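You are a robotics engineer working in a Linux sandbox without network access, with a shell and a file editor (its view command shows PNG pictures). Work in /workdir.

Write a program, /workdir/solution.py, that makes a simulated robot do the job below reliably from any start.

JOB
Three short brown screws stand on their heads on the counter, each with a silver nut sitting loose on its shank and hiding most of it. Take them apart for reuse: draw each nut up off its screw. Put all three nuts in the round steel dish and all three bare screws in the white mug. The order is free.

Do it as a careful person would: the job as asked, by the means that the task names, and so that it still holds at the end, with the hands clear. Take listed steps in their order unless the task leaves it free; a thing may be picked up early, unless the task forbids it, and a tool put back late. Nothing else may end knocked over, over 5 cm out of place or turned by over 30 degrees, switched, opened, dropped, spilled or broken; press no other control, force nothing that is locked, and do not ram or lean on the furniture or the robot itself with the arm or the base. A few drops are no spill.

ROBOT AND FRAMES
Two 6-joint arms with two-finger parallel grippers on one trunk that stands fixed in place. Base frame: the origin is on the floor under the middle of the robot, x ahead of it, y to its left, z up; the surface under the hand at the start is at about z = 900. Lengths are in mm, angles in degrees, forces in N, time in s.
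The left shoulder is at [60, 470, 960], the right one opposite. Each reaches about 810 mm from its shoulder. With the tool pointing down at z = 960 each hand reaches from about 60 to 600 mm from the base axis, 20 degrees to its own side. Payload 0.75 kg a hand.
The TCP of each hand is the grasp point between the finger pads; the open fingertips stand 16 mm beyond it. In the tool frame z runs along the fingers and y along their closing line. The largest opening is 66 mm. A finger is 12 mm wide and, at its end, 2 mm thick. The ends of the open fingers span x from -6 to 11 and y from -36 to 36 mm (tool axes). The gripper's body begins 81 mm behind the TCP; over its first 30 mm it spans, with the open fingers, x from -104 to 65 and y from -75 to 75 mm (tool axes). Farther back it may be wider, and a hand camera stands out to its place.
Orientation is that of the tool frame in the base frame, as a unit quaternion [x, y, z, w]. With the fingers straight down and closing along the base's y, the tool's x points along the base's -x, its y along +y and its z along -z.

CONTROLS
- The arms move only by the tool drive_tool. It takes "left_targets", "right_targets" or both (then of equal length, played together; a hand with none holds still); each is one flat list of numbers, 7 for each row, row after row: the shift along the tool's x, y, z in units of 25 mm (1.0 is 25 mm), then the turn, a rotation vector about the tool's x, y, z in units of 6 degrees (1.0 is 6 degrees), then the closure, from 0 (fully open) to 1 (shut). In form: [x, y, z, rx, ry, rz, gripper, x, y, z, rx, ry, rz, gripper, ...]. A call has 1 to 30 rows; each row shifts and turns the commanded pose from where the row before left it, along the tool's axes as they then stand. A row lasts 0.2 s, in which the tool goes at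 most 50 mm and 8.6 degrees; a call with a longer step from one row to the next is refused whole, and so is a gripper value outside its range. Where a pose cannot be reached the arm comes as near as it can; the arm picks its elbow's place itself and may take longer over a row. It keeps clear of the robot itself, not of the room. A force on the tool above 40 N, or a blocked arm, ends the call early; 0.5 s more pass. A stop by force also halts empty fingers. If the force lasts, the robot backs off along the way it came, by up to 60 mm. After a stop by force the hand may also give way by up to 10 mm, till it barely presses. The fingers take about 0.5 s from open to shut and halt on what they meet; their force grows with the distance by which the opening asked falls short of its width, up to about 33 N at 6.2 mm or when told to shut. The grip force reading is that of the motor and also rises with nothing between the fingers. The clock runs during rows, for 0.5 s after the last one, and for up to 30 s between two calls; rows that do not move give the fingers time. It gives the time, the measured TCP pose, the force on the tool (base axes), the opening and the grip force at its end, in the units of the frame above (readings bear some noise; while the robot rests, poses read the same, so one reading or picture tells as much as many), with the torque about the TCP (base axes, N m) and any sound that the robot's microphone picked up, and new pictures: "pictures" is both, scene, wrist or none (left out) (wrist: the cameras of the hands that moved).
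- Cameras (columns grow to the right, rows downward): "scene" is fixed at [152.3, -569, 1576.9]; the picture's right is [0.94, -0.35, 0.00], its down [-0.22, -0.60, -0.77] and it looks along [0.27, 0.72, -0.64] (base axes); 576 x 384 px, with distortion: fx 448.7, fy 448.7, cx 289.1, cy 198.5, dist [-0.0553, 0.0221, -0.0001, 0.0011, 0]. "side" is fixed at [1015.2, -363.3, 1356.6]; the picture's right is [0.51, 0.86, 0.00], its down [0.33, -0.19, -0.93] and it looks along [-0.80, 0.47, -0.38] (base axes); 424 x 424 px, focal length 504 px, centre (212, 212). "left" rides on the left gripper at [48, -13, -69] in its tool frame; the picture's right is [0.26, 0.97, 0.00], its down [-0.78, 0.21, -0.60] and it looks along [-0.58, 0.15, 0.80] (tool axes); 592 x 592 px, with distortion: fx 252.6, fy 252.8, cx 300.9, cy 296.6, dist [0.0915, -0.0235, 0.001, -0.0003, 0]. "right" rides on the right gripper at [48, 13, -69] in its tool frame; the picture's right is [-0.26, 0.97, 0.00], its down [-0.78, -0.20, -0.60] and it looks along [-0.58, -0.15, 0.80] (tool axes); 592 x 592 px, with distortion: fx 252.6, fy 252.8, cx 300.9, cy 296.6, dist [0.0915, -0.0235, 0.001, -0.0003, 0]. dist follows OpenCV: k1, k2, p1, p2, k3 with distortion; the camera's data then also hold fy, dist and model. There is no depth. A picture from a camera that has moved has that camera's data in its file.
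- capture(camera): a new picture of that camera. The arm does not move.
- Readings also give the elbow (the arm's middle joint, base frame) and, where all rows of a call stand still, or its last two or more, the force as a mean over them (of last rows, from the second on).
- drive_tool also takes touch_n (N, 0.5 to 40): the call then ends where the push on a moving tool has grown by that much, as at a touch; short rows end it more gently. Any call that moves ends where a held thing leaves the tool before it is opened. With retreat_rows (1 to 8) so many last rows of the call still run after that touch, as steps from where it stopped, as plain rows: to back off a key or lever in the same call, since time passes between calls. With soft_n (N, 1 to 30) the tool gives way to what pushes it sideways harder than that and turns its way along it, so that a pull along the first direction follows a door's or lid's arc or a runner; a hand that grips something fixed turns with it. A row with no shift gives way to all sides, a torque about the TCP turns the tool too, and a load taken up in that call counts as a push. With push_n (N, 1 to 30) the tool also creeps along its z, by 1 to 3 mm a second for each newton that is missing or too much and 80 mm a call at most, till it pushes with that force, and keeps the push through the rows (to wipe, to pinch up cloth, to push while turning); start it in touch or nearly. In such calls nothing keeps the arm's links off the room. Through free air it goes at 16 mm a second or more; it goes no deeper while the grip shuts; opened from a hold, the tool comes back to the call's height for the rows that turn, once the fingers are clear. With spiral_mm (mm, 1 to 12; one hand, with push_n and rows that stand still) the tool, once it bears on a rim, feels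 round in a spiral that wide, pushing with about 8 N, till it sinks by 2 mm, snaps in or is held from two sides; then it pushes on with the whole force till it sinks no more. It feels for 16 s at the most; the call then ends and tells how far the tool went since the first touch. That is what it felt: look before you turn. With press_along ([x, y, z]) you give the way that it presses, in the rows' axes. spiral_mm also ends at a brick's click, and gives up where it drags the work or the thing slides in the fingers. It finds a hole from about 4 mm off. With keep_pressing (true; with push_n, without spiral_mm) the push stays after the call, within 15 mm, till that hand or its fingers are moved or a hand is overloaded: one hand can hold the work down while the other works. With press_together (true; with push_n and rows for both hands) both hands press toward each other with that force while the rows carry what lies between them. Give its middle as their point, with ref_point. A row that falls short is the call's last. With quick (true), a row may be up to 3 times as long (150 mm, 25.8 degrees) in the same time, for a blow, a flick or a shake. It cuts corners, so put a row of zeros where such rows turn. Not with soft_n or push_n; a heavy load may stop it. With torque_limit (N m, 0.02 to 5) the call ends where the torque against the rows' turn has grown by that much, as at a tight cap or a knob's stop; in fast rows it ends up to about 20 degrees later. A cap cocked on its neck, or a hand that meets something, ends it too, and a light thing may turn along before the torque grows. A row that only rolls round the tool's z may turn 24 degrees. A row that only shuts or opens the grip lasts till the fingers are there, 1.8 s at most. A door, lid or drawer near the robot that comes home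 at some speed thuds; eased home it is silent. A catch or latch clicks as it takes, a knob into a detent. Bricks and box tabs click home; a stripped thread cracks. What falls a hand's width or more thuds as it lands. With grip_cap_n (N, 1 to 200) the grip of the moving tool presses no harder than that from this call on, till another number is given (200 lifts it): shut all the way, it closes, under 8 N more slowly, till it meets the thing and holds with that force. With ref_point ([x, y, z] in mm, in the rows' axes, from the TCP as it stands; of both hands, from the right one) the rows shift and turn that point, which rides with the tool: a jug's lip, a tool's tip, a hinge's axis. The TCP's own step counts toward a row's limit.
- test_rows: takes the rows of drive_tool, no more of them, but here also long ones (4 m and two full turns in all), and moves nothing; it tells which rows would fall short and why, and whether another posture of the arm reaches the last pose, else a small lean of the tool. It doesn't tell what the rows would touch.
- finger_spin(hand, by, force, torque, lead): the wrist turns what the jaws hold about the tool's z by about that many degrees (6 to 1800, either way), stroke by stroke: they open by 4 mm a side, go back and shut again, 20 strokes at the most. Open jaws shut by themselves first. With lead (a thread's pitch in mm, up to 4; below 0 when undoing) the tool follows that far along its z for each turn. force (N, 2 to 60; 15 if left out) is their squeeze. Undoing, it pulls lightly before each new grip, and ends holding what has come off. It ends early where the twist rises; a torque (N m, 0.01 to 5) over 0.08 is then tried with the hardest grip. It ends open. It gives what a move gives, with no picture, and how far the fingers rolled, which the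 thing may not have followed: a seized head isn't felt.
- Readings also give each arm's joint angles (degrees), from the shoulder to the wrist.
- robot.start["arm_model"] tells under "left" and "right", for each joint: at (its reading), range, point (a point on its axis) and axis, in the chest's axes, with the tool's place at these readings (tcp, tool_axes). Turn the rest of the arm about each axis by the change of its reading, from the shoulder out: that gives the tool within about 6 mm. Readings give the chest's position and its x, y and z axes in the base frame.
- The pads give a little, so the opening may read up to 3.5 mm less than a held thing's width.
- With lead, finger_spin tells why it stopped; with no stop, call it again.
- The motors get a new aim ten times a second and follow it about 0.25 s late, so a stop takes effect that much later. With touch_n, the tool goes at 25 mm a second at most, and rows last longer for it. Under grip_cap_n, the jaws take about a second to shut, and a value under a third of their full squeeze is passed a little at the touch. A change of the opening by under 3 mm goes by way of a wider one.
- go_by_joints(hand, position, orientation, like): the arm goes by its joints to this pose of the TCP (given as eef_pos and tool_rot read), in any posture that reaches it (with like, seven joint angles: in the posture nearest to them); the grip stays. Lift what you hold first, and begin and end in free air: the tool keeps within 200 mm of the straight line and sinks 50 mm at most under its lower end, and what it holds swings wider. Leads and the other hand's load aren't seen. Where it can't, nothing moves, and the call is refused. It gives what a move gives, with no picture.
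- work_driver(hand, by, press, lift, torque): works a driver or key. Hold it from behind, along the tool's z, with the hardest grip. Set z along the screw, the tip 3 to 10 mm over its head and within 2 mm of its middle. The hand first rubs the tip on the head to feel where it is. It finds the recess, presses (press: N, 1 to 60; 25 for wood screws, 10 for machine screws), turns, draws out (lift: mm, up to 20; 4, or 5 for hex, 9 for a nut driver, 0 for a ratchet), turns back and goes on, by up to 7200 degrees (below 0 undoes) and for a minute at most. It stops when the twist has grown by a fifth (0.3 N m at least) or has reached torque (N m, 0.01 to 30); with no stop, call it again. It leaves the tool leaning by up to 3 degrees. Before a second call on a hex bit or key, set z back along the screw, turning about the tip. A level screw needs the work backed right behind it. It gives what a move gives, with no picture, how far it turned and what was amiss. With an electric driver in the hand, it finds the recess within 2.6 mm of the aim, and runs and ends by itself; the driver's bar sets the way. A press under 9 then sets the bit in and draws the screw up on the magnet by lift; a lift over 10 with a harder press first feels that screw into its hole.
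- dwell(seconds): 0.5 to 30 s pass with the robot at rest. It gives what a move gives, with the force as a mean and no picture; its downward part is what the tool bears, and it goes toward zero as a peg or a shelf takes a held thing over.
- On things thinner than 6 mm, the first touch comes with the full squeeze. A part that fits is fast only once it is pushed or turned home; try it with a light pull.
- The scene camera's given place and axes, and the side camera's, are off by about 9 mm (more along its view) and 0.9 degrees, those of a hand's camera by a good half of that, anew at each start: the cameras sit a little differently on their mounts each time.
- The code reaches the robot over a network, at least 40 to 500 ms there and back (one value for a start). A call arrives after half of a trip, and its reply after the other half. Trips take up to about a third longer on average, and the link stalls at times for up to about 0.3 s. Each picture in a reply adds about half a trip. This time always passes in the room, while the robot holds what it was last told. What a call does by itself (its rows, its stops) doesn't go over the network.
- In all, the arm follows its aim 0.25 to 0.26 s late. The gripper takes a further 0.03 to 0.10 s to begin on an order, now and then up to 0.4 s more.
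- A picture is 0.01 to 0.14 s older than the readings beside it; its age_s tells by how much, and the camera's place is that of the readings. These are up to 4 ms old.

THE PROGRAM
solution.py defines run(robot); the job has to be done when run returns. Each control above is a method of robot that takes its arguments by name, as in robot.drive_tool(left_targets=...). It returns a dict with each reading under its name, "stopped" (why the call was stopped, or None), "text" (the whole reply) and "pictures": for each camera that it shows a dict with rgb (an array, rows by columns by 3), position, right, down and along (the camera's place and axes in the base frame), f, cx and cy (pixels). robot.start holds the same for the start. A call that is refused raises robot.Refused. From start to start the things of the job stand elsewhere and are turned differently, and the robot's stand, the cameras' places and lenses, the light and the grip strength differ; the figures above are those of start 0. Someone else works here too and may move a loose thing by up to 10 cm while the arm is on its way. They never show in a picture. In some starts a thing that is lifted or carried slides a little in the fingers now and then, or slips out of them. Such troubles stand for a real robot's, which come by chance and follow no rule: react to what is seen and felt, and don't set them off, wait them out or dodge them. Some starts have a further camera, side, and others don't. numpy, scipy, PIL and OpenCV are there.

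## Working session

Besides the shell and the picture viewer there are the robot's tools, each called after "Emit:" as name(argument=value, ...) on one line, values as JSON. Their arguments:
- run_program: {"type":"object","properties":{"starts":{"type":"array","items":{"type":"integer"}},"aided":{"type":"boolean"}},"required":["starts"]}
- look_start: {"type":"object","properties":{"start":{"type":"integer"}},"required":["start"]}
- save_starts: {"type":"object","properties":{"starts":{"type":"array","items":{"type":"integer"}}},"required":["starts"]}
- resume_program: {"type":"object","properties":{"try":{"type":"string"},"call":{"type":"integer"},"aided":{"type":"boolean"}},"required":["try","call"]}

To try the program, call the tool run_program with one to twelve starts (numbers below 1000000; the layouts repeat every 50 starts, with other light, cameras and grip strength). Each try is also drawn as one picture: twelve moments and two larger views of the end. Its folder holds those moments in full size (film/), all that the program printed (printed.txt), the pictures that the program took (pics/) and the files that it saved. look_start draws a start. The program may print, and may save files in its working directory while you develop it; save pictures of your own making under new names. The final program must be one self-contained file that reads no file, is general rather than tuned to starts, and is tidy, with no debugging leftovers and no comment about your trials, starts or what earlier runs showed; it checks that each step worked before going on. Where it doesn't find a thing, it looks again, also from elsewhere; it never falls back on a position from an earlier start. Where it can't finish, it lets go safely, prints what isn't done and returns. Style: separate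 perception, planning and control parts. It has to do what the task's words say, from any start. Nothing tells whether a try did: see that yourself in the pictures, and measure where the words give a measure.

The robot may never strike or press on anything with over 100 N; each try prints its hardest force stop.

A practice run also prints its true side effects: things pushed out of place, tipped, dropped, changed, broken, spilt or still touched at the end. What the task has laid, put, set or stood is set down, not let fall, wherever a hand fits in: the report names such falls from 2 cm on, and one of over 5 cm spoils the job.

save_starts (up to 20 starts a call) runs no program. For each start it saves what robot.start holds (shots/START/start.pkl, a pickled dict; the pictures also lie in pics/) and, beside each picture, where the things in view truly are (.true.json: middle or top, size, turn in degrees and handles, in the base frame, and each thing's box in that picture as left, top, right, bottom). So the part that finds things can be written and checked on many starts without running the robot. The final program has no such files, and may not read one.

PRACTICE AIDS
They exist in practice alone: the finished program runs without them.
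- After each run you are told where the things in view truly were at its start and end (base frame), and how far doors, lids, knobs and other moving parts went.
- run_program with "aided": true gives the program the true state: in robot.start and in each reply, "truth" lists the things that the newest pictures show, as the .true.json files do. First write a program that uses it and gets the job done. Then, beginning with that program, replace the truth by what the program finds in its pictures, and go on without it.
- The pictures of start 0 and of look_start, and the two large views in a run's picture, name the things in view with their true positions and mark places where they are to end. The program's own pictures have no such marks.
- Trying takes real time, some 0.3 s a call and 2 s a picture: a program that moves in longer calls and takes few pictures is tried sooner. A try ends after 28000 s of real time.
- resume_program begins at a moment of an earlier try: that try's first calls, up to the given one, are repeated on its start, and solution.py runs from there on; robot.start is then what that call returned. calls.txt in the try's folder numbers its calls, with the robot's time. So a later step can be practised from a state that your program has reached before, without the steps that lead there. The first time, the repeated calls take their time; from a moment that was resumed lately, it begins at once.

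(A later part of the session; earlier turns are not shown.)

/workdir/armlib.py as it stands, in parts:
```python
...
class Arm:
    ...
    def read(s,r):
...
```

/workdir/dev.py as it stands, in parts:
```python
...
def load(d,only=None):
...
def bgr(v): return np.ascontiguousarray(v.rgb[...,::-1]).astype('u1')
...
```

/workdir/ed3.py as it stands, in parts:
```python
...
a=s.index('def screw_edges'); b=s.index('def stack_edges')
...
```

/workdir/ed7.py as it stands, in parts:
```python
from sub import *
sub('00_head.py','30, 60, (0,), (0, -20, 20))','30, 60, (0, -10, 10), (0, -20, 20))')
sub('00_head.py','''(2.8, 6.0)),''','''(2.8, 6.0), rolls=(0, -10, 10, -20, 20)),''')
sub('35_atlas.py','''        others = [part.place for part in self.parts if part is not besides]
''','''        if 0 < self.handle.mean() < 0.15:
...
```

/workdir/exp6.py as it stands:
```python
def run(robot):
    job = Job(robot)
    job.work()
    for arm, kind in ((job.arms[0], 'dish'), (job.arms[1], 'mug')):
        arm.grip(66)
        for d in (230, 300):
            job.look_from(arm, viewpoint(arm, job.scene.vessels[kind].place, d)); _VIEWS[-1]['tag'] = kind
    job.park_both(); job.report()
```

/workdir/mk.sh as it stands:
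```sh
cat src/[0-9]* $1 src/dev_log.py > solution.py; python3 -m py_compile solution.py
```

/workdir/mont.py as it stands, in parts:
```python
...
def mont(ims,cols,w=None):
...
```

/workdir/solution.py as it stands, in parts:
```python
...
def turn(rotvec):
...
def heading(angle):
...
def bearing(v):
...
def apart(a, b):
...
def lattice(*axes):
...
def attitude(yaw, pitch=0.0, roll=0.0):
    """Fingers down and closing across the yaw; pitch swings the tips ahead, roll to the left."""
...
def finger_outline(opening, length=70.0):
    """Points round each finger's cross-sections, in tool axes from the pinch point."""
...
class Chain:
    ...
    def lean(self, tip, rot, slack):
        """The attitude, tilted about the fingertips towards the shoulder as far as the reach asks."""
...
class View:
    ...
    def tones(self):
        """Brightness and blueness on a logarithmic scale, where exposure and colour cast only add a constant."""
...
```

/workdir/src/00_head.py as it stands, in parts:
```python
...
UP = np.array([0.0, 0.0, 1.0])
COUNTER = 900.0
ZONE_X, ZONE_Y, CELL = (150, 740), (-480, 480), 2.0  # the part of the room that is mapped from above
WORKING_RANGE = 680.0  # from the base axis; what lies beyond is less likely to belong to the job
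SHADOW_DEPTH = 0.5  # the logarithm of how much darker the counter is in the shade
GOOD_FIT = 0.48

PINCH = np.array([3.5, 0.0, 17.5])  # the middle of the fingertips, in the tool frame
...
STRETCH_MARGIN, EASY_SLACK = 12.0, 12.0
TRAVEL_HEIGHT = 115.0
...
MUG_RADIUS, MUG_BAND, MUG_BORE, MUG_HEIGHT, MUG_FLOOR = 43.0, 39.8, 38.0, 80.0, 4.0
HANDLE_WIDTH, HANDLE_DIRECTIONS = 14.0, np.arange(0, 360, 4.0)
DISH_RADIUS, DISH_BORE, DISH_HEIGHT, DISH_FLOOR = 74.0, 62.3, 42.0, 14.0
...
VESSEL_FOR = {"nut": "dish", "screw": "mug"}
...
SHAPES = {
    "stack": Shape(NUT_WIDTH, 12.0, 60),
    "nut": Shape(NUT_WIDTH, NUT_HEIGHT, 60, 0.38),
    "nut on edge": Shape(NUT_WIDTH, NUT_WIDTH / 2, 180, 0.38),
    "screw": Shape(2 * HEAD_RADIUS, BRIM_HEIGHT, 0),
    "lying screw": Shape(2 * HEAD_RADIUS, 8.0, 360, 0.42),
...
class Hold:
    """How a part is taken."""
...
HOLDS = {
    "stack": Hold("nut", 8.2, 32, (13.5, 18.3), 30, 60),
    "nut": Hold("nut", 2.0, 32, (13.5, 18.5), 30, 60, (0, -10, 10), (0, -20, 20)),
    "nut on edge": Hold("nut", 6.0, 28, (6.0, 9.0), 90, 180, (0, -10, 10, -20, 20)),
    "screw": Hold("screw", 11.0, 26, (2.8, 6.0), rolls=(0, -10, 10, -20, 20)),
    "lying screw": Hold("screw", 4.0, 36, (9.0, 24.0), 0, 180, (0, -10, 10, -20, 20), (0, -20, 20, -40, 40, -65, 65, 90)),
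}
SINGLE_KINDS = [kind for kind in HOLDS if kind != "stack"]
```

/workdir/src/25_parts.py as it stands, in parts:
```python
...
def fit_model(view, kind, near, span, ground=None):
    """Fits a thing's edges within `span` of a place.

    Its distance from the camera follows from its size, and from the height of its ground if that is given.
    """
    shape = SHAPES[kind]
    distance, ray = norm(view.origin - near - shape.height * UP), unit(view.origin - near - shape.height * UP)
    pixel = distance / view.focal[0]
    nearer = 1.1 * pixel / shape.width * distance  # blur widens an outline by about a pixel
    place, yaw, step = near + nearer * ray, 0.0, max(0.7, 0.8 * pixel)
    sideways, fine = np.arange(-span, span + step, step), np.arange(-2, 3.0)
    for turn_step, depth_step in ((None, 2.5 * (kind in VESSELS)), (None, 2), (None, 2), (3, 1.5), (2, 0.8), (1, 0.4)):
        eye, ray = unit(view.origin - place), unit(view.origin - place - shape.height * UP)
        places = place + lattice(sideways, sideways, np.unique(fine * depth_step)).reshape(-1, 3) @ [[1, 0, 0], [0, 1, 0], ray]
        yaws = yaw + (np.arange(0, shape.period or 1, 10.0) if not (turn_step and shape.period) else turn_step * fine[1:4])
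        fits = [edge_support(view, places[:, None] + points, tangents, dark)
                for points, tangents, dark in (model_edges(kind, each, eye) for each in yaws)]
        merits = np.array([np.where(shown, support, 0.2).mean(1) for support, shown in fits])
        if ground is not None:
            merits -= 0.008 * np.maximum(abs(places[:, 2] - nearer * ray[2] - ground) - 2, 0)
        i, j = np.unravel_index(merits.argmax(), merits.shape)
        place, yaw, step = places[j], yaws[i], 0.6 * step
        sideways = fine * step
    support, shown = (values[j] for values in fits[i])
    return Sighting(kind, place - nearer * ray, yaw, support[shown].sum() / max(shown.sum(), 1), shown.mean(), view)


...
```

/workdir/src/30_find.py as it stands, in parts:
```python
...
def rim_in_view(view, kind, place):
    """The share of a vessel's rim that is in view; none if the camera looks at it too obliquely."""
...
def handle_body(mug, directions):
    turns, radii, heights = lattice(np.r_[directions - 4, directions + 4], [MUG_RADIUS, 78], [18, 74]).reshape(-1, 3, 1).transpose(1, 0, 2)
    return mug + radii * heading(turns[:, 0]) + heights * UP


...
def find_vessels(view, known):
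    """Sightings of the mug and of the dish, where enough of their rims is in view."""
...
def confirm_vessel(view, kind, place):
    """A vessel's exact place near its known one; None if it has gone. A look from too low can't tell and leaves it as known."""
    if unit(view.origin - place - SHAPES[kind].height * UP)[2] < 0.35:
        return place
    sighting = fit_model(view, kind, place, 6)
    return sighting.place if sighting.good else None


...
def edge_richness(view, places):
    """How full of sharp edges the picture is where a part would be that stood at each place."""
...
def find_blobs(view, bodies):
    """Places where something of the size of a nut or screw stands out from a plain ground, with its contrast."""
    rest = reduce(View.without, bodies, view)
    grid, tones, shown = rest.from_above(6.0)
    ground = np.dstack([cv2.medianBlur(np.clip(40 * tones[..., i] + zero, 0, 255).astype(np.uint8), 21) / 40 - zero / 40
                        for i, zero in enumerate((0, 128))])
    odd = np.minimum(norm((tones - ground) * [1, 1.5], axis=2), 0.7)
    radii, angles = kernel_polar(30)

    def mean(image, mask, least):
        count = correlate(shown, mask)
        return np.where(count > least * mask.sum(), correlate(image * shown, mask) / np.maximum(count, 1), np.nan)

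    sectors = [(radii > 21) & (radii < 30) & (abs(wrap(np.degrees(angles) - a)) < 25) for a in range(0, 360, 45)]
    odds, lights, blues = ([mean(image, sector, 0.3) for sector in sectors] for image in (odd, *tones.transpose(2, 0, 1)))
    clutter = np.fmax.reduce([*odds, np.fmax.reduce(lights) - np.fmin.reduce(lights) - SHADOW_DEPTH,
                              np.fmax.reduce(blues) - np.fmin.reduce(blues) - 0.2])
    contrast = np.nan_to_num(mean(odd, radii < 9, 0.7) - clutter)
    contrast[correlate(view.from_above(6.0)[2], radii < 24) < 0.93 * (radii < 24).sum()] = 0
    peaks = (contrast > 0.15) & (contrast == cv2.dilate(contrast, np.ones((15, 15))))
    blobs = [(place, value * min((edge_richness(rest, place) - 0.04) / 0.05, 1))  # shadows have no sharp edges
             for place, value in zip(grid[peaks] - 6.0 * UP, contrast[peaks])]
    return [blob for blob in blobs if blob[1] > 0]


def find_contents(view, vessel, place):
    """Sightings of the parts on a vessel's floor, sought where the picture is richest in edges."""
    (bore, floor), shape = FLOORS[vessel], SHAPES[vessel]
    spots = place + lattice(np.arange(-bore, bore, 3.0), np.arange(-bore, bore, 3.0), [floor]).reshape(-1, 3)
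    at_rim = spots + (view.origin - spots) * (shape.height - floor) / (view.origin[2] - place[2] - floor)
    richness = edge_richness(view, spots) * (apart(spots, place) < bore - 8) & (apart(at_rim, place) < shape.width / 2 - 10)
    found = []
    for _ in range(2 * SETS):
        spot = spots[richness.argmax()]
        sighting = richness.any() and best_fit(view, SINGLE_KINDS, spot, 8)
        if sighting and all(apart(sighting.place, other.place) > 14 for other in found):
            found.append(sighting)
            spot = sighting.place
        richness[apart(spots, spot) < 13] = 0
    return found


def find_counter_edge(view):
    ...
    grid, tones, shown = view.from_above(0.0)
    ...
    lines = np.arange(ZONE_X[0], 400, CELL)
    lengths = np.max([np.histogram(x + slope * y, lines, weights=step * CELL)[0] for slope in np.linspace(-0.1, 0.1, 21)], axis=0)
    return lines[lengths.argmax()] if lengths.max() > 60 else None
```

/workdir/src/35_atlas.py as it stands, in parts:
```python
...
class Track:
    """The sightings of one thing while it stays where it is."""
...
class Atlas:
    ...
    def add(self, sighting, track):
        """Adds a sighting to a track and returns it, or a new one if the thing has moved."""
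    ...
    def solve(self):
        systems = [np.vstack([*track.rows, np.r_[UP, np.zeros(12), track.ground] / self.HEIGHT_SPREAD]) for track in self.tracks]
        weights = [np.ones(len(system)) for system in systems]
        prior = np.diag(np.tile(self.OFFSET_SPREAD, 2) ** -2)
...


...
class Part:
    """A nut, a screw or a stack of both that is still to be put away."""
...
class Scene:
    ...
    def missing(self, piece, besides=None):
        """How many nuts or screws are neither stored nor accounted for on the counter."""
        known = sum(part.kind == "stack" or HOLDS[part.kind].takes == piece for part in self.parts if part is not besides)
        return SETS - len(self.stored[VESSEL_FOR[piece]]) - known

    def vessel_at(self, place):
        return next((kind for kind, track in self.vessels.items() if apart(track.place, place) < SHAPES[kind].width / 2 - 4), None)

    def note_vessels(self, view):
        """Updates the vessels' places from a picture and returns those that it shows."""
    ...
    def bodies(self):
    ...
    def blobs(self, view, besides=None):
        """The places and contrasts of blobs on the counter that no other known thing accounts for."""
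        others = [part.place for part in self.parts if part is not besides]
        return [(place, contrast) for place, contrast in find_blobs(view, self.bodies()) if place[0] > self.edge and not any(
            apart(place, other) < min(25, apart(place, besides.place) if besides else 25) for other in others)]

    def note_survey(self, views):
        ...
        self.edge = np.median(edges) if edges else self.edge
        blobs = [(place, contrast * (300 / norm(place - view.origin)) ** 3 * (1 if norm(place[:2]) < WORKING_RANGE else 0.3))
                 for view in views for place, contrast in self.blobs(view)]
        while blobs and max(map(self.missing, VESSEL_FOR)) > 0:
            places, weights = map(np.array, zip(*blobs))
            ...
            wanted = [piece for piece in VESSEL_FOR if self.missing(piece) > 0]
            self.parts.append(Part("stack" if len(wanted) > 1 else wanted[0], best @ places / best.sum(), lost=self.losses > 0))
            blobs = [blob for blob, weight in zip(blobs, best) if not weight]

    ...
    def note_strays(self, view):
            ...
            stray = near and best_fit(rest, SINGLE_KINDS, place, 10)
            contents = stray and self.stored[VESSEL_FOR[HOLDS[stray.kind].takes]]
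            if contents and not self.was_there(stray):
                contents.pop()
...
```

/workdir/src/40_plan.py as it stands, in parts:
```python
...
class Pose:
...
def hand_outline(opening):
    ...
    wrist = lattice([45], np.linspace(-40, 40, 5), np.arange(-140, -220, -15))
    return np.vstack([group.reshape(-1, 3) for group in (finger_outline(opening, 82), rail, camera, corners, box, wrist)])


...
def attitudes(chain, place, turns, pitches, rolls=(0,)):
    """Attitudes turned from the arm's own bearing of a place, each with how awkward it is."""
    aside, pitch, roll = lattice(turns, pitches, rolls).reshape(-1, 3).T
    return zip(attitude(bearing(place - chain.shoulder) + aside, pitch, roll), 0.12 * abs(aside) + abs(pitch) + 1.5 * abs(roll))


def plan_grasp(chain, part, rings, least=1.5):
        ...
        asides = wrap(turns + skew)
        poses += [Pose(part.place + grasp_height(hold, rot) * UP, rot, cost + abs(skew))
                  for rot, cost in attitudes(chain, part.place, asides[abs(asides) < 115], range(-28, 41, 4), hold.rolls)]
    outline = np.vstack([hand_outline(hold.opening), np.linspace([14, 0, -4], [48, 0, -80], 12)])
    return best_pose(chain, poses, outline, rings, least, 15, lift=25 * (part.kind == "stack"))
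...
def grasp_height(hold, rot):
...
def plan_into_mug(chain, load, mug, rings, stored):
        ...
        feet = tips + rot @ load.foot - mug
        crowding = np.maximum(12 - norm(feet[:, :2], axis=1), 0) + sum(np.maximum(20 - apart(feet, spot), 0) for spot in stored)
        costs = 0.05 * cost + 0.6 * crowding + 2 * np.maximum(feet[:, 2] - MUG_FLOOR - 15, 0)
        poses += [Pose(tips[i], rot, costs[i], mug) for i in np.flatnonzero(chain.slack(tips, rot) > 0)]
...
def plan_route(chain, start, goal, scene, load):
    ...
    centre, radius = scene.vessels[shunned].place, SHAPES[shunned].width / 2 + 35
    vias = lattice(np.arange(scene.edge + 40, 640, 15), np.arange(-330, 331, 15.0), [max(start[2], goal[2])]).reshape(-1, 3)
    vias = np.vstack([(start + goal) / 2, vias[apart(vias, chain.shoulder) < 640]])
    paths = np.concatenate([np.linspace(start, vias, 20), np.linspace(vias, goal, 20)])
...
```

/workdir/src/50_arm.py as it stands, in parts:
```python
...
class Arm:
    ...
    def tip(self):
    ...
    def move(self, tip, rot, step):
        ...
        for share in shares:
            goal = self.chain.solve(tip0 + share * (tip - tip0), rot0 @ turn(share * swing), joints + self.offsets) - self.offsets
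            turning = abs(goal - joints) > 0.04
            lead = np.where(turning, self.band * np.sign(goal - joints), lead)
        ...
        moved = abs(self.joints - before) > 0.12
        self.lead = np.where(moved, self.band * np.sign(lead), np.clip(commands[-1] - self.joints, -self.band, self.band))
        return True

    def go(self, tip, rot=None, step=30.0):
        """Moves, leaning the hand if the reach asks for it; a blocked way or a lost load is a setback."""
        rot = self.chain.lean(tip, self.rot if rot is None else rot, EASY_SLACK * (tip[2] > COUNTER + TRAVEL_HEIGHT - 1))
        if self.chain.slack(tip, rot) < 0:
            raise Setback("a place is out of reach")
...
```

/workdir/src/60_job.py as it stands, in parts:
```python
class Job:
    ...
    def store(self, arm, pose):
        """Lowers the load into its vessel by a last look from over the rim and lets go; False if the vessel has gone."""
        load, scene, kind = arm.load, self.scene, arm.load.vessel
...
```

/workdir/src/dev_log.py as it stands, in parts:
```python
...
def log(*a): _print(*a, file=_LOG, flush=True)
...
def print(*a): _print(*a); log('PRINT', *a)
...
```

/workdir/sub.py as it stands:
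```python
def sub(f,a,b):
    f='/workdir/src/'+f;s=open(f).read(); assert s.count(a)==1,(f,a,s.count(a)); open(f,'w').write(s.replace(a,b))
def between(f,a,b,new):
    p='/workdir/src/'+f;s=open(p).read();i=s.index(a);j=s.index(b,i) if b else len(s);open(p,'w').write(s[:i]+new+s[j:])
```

```bash
cd /workdir && python3 - <<'E'
from sub import *
sub('00_head.py','GOOD_FIT = 0.48\n','GOOD_FIT, SURE_FIT = 0.48, 0.55  # scores of a model\'s edges against a picture\n')
sub('35_atlas.py','''            contents = stray and self.stored[VESSEL_FOR[HOLDS[stray.kind].takes]]
''','''            contents = stray and stray.score > SURE_FIT and self.stored[VESSEL_FOR[HOLDS[stray.kind].takes]]
''')
E
cat src/[0-9]* > /tmp/clean.py; python3 -m pyflakes /tmp/clean.py; python3 -m pycodestyle --max-line-length=120 /tmp/clean.py | head -50; awk 'length>120 {print FILENAME":"FNR": "length}' src/[0-9]* ; python3 - <<'E'
import ast,re
s=open('/tmp/clean.py').read()
t=ast.parse(s)
names=set()
for n in ast.walk(t):
    if isinstance(n,(ast.FunctionDef,ast.ClassDef)): names.add(n.name)
    if isinstance(n,ast.Name) and isinstance(n.ctx,ast.Store): names.add(n.id)
    if isinstance(n,ast.alias): names.add(n.asname or n.name)
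for n in sorted(names):
    if len(re.findall(r'\b'+re.escape(n)+r'\b',s))<2: print('unused',n)
E
```

```text
src/00_head.py:80: 122
src/25_parts.py:125: 127
src/25_parts.py:126: 123
src/30_find.py:24: 139
src/30_find.py:73: 128
src/30_find.py:110: 122
src/30_find.py:126: 124
src/30_find.py:145: 130
src/35_atlas.py:51: 129
src/35_atlas.py:102: 122
src/35_atlas.py:106: 131
src/35_atlas.py:129: 125
src/35_atlas.py:139: 125
src/35_atlas.py:147: 128
src/40_plan.py:64: 122
src/40_plan.py:105: 128
src/40_plan.py:118: 122
src/40_plan.py:156: 128
src/40_plan.py:203: 124
src/50_arm.py:99: 130
src/50_arm.py:113: 122
src/50_arm.py:118: 121
src/60_job.py:251: 121
unused HANDLE_WIDTH
unused run
python3.13: No module named pyflakes
python3.13: No module named pycodestyle
```

```bash
cd /workdir && python3 - <<'E'
from sub import *
sub('00_head.py','HANDLE_WIDTH, HANDLE_DIRECTIONS = 14.0, np.arange(0, 360, 4.0)','HANDLE_DIRECTIONS = np.arange(0, 360, 4.0)')
sub('00_head.py','''    "lying screw": Hold("screw", 4.0, 36, (9.0, 24.0), 0, 180, (0, -10, 10, -20, 20), (0, -20, 20, -40, 40, -65, 65, 90)),
''','''    "lying screw": Hold("screw", 4.0, 36, (9.0, 24.0), 0, 180, (0, -10, 10, -20, 20),
                        (0, -20, 20, -40, 40, -65, 65, 90)),
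''')
sub('25_parts.py','''        places = place + lattice(sideways, sideways, np.unique(fine * depth_step)).reshape(-1, 3) @ [[1, 0, 0], [0, 1, 0], ray]
        yaws = yaw + (np.arange(0, shape.period or 1, 10.0) if not (turn_step and shape.period) else turn_step * fine[1:4])
''','''        shifts = lattice(sideways, sideways, np.unique(fine * depth_step)).reshape(-1, 3)
        places = place + shifts @ [[1, 0, 0], [0, 1, 0], ray]
        yaws = yaw + (turn_step * fine[1:4] if turn_step and shape.period else np.arange(0, shape.period or 1, 10.0))
''')
sub('30_find.py','''    turns, radii, heights = lattice(np.r_[directions - 4, directions + 4], [MUG_RADIUS, 78], [18, 74]).reshape(-1, 3, 1).transpose(1, 0, 2)
    return mug + radii * heading(turns[:, 0]) + heights * UP
''','''    outward = heading(np.r_[directions - 4, directions + 4])
    return mug + np.vstack([radius * outward + height * UP for radius in (MUG_RADIUS, 78) for height in (18, 74)])
''')
sub('30_find.py','''    """A vessel's exact place near its known one; None if it has gone. A look from too low can't tell and leaves it as known."""
''','''    """A vessel's exact place near its known one; None if it has gone.

    A look from too low can't tell, and leaves the place as it is known.
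    """
''')
sub('30_find.py','''    odds, lights, blues = ([mean(image, sector, 0.3) for sector in sectors] for image in (odd, *tones.transpose(2, 0, 1)))
''','''    odds, lights, blues = ([mean(image, sector, 0.3) for sector in sectors]
                           for image in (odd, tones[..., 0], tones[..., 1]))
''')
sub('30_find.py','''    richness = edge_richness(view, spots) * (apart(spots, place) < bore - 8) & (apart(at_rim, place) < shape.width / 2 - 10)
''','''    open_to_view = (apart(spots, place) < bore - 8) & (apart(at_rim, place) < shape.width / 2 - 10)
    richness = edge_richness(view, spots) * open_to_view
''')
sub('30_find.py','''    lengths = np.max([np.histogram(x + slope * y, lines, weights=step * CELL)[0] for slope in np.linspace(-0.1, 0.1, 21)], axis=0)
''','''    lengths = np.max([np.histogram(x + slope * y, lines, weights=step * CELL)[0]
                      for slope in np.linspace(-0.1, 0.1, 21)], axis=0)
''')
sub('35_atlas.py','''        systems = [np.vstack([*track.rows, np.r_[UP, np.zeros(12), track.ground] / self.HEIGHT_SPREAD]) for track in self.tracks]
''','''        """Robust least squares, with each track's place eliminated from the equations for the offsets."""
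        systems = [np.vstack([*track.rows, np.r_[UP, np.zeros(12), track.ground] / self.HEIGHT_SPREAD])
                   for track in self.tracks]
''')
sub('35_atlas.py','''        known = sum(part.kind == "stack" or HOLDS[part.kind].takes == piece for part in self.parts if part is not besides)
''','''        known = sum(part.kind == "stack" or HOLDS[part.kind].takes == piece
                    for part in self.parts if part is not besides)
''')
sub('35_atlas.py','''        return next((kind for kind, track in self.vessels.items() if apart(track.place, place) < SHAPES[kind].width / 2 - 4), None)
''','''        return next((kind for kind, track in self.vessels.items()
                     if apart(track.place, place) < SHAPES[kind].width / 2 - 4), None)
''')
sub('35_atlas.py','''        others = [part.place for part in self.parts if part is not besides]
        return [(place, contrast) for place, contrast in find_blobs(view, self.bodies()) if place[0] > self.edge and not any(
            apart(place, other) < min(25, apart(place, besides.place) if besides else 25) for other in others)]
''','''        def accounted_for(place):
            within = min(25, apart(place, besides.place)) if besides else 25
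            return any(apart(place, part.place) < within for part in self.parts if part is not besides)

        return [(place, contrast) for place, contrast in find_blobs(view, self.bodies())
                if place[0] > self.edge and not accounted_for(place)]
''')
sub('35_atlas.py','''        blobs = [(place, contrast * (300 / norm(place - view.origin)) ** 3 * (1 if norm(place[:2]) < WORKING_RANGE else 0.3))
                 for view in views for place, contrast in self.blobs(view)]
''','''        blobs = [(place, contrast * credence(view, place)) for view in views for place, contrast in self.blobs(view)]
''')
sub('30_find.py','''def find_contents(view''','''def credence(view, place):
    """How much a blob counts: more when it is seen from near by, and within the working range."""
    return (300 / norm(place - view.origin)) ** 3 * (1 if norm(place[:2]) < WORKING_RANGE else 0.3)


def find_contents(view''')
sub('35_atlas.py','''            self.parts.append(Part("stack" if len(wanted) > 1 else wanted[0], best @ places / best.sum(), lost=self.losses > 0))
''','''            kind = "stack" if len(wanted) > 1 else wanted[0]
            self.parts.append(Part(kind, best @ places / best.sum(), lost=self.losses > 0))
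''')
sub('40_plan.py','''    return np.vstack([group.reshape(-1, 3) for group in (finger_outline(opening, 82), rail, camera, corners, box, wrist)])
''','''    groups = finger_outline(opening, 82), rail, camera, corners, box, wrist
    return np.vstack([group.reshape(-1, 3) for group in groups])
''')
sub('40_plan.py','''    return zip(attitude(bearing(place - chain.shoulder) + aside, pitch, roll), 0.12 * abs(aside) + abs(pitch) + 1.5 * abs(roll))
''','''    awkwardness = 0.12 * abs(aside) + abs(pitch) + 1.5 * abs(roll)
    return zip(attitude(bearing(place - chain.shoulder) + aside, pitch, roll), awkwardness)
''')
sub('40_plan.py','''        poses += [Pose(part.place + grasp_height(hold, rot) * UP, rot, cost + abs(skew))
                  for rot, cost in attitudes(chain, part.place, asides[abs(asides) < 115], range(-28, 41, 4), hold.rolls)]
''','''        choices = attitudes(chain, part.place, asides[abs(asides) < 115], range(-28, 41, 4), hold.rolls)
        poses += [Pose(part.place + grasp_height(hold, rot) * UP, rot, cost + abs(skew)) for rot, cost in choices]
''')
sub('40_plan.py','''        crowding = np.maximum(12 - norm(feet[:, :2], axis=1), 0) + sum(np.maximum(20 - apart(feet, spot), 0) for spot in stored)
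''','''        crowding = np.maximum(12 - norm(feet[:, :2], axis=1), 0)  # the middle would leave no room for the others
        crowding += sum(np.maximum(20 - apart(feet, spot), 0) for spot in stored)
''')
sub('40_plan.py','''    vias = lattice(np.arange(scene.edge + 40, 640, 15), np.arange(-330, 331, 15.0), [max(start[2], goal[2])]).reshape(-1, 3)
''','''    height = max(start[2], goal[2])
    vias = lattice(np.arange(scene.edge + 40, 640, 15), np.arange(-330, 331, 15.0), [height]).reshape(-1, 3)
''')
sub('50_arm.py','''            goal = self.chain.solve(tip0 + share * (tip - tip0), rot0 @ turn(share * swing), joints + self.offsets) - self.offsets
''','''            waypoint = tip0 + share * (tip - tip0), rot0 @ turn(share * swing)
            goal = self.chain.solve(*waypoint, joints + self.offsets) - self.offsets
''')
sub('50_arm.py','''        self.lead = np.where(moved, self.band * np.sign(lead), np.clip(commands[-1] - self.joints, -self.band, self.band))
''','''        stuck_lead = np.clip(commands[-1] - self.joints, -self.band, self.band)
        self.lead = np.where(moved, self.band * np.sign(lead), stuck_lead)
''')
sub('50_arm.py','''        rot = self.chain.lean(tip, self.rot if rot is None else rot, EASY_SLACK * (tip[2] > COUNTER + TRAVEL_HEIGHT - 1))
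''','''        slack = EASY_SLACK if tip[2] > COUNTER + TRAVEL_HEIGHT - 1 else 0
        rot = self.chain.lean(tip, self.rot if rot is None else rot, slack)
''')
sub('60_job.py','''        """Lowers the load into its vessel by a last look from over the rim and lets go; False if the vessel has gone."""''','''        """Lowers the load into its vessel by a last look over the rim and lets go; False if the vessel has gone."""''')
E
git -C /workdir status 2>/dev/null | head -3; awk 'length>120 {print FILENAME":FNR: "length}' src/[0-9]*; grep -n "richness = " runs/016_start150/solution.py runs/014_start62/solution.py
```

```text
runs/016_start150/solution.py:610:    richness = edge_richness(view, spots) * (apart(spots, place) < bore - 8) & (apart(at_rim, place) < shape.width / 2 - 10)
runs/014_start62/solution.py:589:    richness = np.minimum(norm(sample(view.slopes, view.project(spots[:, None] + patch)), axis=-1), 0.15).mean(1)
```

```bash
cd /workdir && cat > t39.py <<'E'
from dev import *
import re
from multiprocessing import Pool
def one(d):
    cur={};out=[]
    for l in open(d+'/log.txt'):
        m=re.match(r'  = (?:add|open_track) . S\((mug|dish).*-> T\(\[([^\]]*)\]',l)
        if m:cur[m[1]]=Track(np.array(m[2].split(),float))
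    s,V,M=load(d,lambda r:'tag' in r)
    for v in V[::2]:
        f=find_vessels(v,cur)
        if v.tag not in f: out.append((d,v.tag,'not seen'));continue
        c=find_contents(v,v.tag,f[v.tag].place)
        out.append((d,v.tag,[(x.kind,round(float(x.score),2)) for x in c]))
    return out
with Pool(2) as p:
    for o in p.map(one,sorted(glob.glob('runs/01[256]_*'))):
        for x in o: print(*x)
E
time python3 t39.py; cat exp7.py
```

```text
runs/012_start10 dish [('nut', 0.66), ('nut', 0.67), ('nut', 0.67)]
runs/012_start10 mug [('screw', 0.5), ('screw', 0.49)]
runs/012_start11 dish not seen
runs/012_start11 mug [('lying screw', 0.5), ('screw', 0.67)]
runs/012_start4 dish [('nut', 0.58), ('nut', 0.57), ('nut', 0.68)]
runs/012_start4 mug [('lying screw', 0.49)]
runs/012_start5 dish [('nut', 0.66), ('nut', 0.66), ('nut', 0.7)]
runs/012_start5 mug [('lying screw', 0.5), ('lying screw', 0.49)]
runs/012_start6 dish [('nut', 0.71), ('nut', 0.71), ('nut', 0.74)]
runs/012_start6 mug [('screw', 0.63), ('lying screw', 0.58), ('screw', 0.63)]
runs/012_start7 dish [('nut', 0.62), ('nut', 0.65), ('nut', 0.63)]
runs/012_start7 mug [('screw', 0.54), ('screw', 0.58), ('screw', 0.62)]
runs/012_start8 dish [('nut', 0.67), ('nut', 0.6), ('nut', 0.65)]
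runs/012_start8 mug [('lying screw', 0.62), ('lying screw', 0.52)]
runs/012_start9 dish [('nut', 0.62), ('nut', 0.67), ('nut', 0.6)]
runs/012_start9 mug [('screw', 0.51)]
runs/015_start100 dish [('nut', 0.59), ('nut', 0.56), ('nut', 0.58)]
runs/015_start100 mug [('lying screw', 0.48)]
runs/015_start101 dish [('nut', 0.68), ('nut', 0.63), ('nut', 0.61)]
runs/015_start101 mug [('screw', 0.49)]
runs/015_start102 dish [('nut', 0.67), ('nut', 0.61), ('nut', 0.7)]
runs/015_start102 mug [('screw', 0.54)]
runs/015_start103 dish [('nut', 0.62), ('nut', 0.7), ('nut', 0.7)]
runs/015_start103 mug [('screw', 0.49), ('screw', 0.58), ('nut on edge', 0.57)]
runs/015_start112 dish [('nut', 0.65), ('nut', 0.64), ('nut', 0.72)]
runs/015_start112 mug [('screw', 0.56)]
runs/015_start113 dish [('nut', 0.67), ('nut', 0.65), ('nut', 0.64)]
runs/015_start113 mug [('lying screw', 0.51)]
runs/015_start114 dish [('nut', 0.59), ('nut', 0.64), ('nut', 0.61)]
runs/015_start114 mug [('lying screw', 0.5), ('lying screw', 0.48)]
runs/015_start115 dish [('nut', 0.6), ('nut', 0.66), ('nut', 0.65)]
runs/015_start115 mug [('lying screw', 0.53)]
runs/015_start116 dish [('nut', 0.61), ('nut', 0.6), ('nut', 0.67)]
runs/015_start116 mug []
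runs/015_start117 dish [('nut', 0.58), ('nut', 0.67), ('nut', 0.62)]
runs/015_start117 mug [('screw', 0.5), ('lying screw', 0.49)]
runs/015_start118 dish [('nut', 0.61), ('nut', 0.63), ('nut', 0.64)]
runs/015_start118 mug [('screw', 0.6), ('screw', 0.51)]
runs/015_start119 dish [('nut', 0.63), ('nut', 0.6), ('nut', 0.63)]
runs/015_start119 mug []
runs/016_start150 dish [('nut', 0.6), ('nut', 0.68), ('nut', 0.64)]
runs/016_start150 mug [('screw', 0.53), ('screw', 0.54), ('nut on edge', 0.5), ('lying screw', 0.51)]
runs/016_start151 dish [('nut', 0.64), ('nut', 0.61), ('nut', 0.62)]
runs/016_start151 mug [('screw', 0.5)]
runs/016_start163 dish [('nut', 0.62), ('nut', 0.52)]
runs/016_start163 mug []
runs/016_start166 dish [('nut', 0.63), ('nut', 0.61), ('nut', 0.62)]
runs/016_start166 mug []
_travel = Job.travel
def run(robot):
    rng = np.random.default_rng(int(abs(robot.start['pictures']['left']['f']) * 1000)); dropped = []
    def travel(self, arm, pose):
        tip, rot = pose.tip, pose.rot
        piece = arm.load and HOLDS[arm.load.kind].takes
        if arm.load and arm.load.kind == piece and dropped.count(piece) < 2 and norm(tip - arm.tip) > 60 and rng.random() < .7:
            dropped.append(piece); arm.rise(); self.park(self.other(arm))
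            route = [arm.tip] + plan_route(arm.chain, arm.tip, tip, self.scene, arm.load); k = rng.integers(len(route) - 1)
            for w in route[1:k + 1]: arm.go(w, rot)
            w = route[k] + rng.uniform(.1, 1) * (route[k + 1] - route[k]); arm.go(w, rot)
            log('DROP', piece, w); arm.grip(30); arm.grip(0)
            arm.go(w + 25 * unit(route[k + 1] - route[k]))
        _travel(self, arm, pose)
    Job.travel = travel
    job = Job(robot)
    job.work()
    for arm, kind in ((job.arms[0], 'dish'), (job.arms[1], 'mug')):
        arm.grip(66)
        for d in (230, 300):
            job.look_from(arm, viewpoint(arm, job.scene.vessels[kind].place, d)); _VIEWS[-1]['tag'] = kind
    job.park_both(); job.report()
real	2m0.972s
user	3m53.962s
sys	0m1.421s
```

```bash
cd /workdir && cat > t40.py <<'E'
from dev import *
import re
d='runs/012_start11';cur={}
for l in open(d+'/log.txt'):
    m=re.match(r'  = (?:add|open_track) . S\((mug|dish).*-> T\(\[([^\]]*)\]',l)
    if m:cur[m[1]]=Track(np.array(m[2].split(),float))
s,V,M=load(d,lambda r:'tag' in r)
print({k:t.place for k,t in cur.items()})
for v in V:
    f=fit_model(v,'dish',cur['dish'].place,8);print(v.tag,f.place,f.score,f.share,rim_in_view(v,'dish',f.place))
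cv2.imwrite('v/a.png',mont([bgr(v) for v in V[:2]],2))
E
python3 t40.py; sh mk.sh exp6.py
```

```text
{'mug': array([ 433.6, -106.3,  901.9]), 'dish': array([741.3,  32.7, 899.3])}
dish [743.32  31.32 901.34] 0.23971275161790795 0.9746835443037974 0.0
dish [745.66  25.44 900.94] 0.1787719159787169 1.0 0.0
mug [725.79  32.61 902.72] 0.29905764350071695 1.0 0.0
mug [735.96  40.36 898.4 ] 0.3456522332157807 1.0 0.0
```

View /workdir/v/a.png

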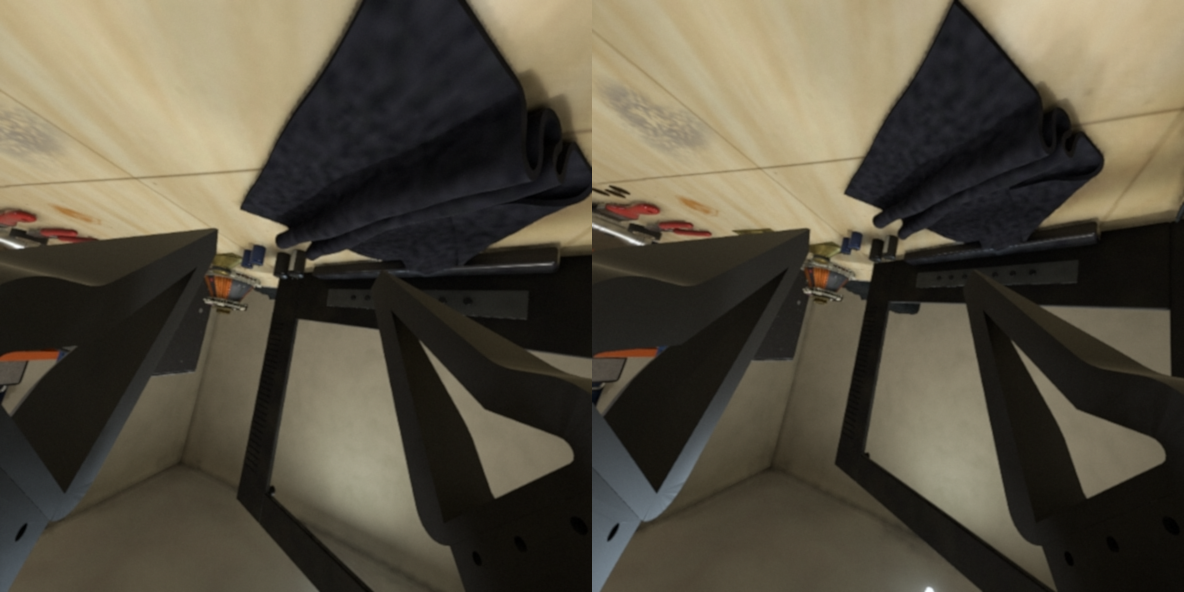

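```bash
cd /workdir && grep -n -B3 "S(dish \[7" runs/012_start11/log.txt | cut -c1-200 | head -20; cat > t41.py <<'E'
from dev import *
import re
# any vessel sighting far from where the truth was, in runs 015/016
for d in sorted(glob.glob('runs/01[2456]_*')):
    P={'mug':[],'dish':[]}
    for l in open(d+'/log.txt'):
        m=re.match(r'  = (?:open_track) . S\((mug|dish) \[([^\]]*)\] ([0-9.]*)',l)
        if m:P[m[1]].append((np.array(m[2].split(),float)[:2].round().tolist(),m[3]))
    print(d,P)
E
python3 t41.py
```

```text
547-   move l t 486.8 [ 320.  380. 1145.] err [-2.5  6.   2.7] F [10.2, -1.5, 7.5] op 22.4  
548-   move r t 490.5 [ 498.6 -213.1 1022.1] err [ -0.8  -1.2 -16.6] F [-21.7, -12.1, -8.8] op 65.6  
549-   view 91 right
550:  = add . S(dish [742.5  34.1 887.3] 0.45) T([484.5  86.9 899.2] n11) -> T([741.3  32.7 899.3] n1) cpu 0.0 [ 0.35  0.3  -0.32 -1.55  1.22  1.27  1.18  0.38 -0.42 -1.47 -0.77  0.83]
runs/012_start10 {'mug': [], 'dish': []}
runs/012_start11 {'mug': [], 'dish': []}
runs/012_start4 {'mug': [], 'dish': []}
runs/012_start5 {'mug': [], 'dish': []}
runs/012_start6 {'mug': [], 'dish': []}
runs/012_start7 {'mug': [], 'dish': []}
runs/012_start8 {'mug': [], 'dish': []}
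runs/012_start9 {'mug': [], 'dish': []}
runs/014_start62 {'mug': [([417.0, -146.0], '0.82')], 'dish': [([298.0, 4.0], '0.70')]}
runs/014_start64 {'mug': [([543.0, -144.0], '0.60')], 'dish': [([394.0, 34.0], '0.67')]}
runs/014_start65 {'mug': [([427.0, -61.0], '0.76')], 'dish': [([404.0, 120.0], '0.55')]}
runs/014_start66 {'mug': [([465.0, -66.0], '0.66'), ([485.0, -67.0], '0.52')], 'dish': [([445.0, 134.0], '0.73')]}
runs/014_start67 {'mug': [([564.0, -130.0], '0.63')], 'dish': [([408.0, 82.0], '0.72')]}
runs/014_start68 {'mug': [([393.0, -107.0], '0.78')], 'dish': [([407.0, 84.0], '0.65')]}
runs/015_start100 {'mug': [([411.0, -76.0], '0.79')], 'dish': [([506.0, 78.0], '0.61')]}
runs/015_start101 {'mug': [([508.0, -81.0], '0.71')], 'dish': [([523.0, 89.0], '0.63')]}
runs/015_start102 {'mug': [([377.0, -118.0], '0.74')], 'dish': [([364.0, 71.0], '0.60')]}
runs/015_start103 {'mug': [([369.0, -36.0], '0.73')], 'dish': [([367.0, 114.0], '0.50')]}
runs/015_start112 {'mug': [([417.0, -146.0], '0.81')], 'dish': [([299.0, 5.0], '0.66')]}
runs/015_start113 {'mug': [([475.0, -101.0], '0.65'), ([418.0, -24.0], '0.69')], 'dish': [([546.0, 57.0], '0.56')]}
runs/015_start114 {'mug': [([543.0, -144.0], '0.59')], 'dish': [([394.0, 33.0], '0.68')]}
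runs/015_start115 {'mug': [([432.0, -60.0], '0.78')], 'dish': [([404.0, 120.0], '0.59')]}
runs/015_start116 {'mug': [([465.0, -65.0], '0.67')], 'dish': [([444.0, 134.0], '0.72')]}
runs/015_start117 {'mug': [([562.0, -130.0], '0.65')], 'dish': [([407.0, 80.0], '0.74')]}
runs/015_start118 {'mug': [([384.0, -112.0], '0.68'), ([331.0, -135.0], '0.77')], 'dish': [([405.0, 86.0], '0.67')]}
runs/015_start119 {'mug': [([397.0, -142.0], '0.70')], 'dish': [([388.0, 11.0], '0.70')]}
runs/016_start150 {'mug': [([411.0, -74.0], '0.72')], 'dish': [([508.0, 79.0], '0.63')]}
runs/016_start151 {'mug': [([507.0, -82.0], '0.75')], 'dish': [([517.0, 86.0], '0.65')]}
runs/016_start163 {'mug': [([474.0, -102.0], '0.64')], 'dish': [([546.0, 56.0], '0.56')]}
runs/016_start166 {'mug': [([465.0, -65.0], '0.74')], 'dish': [([436.0, 147.0], '0.59')]}
```

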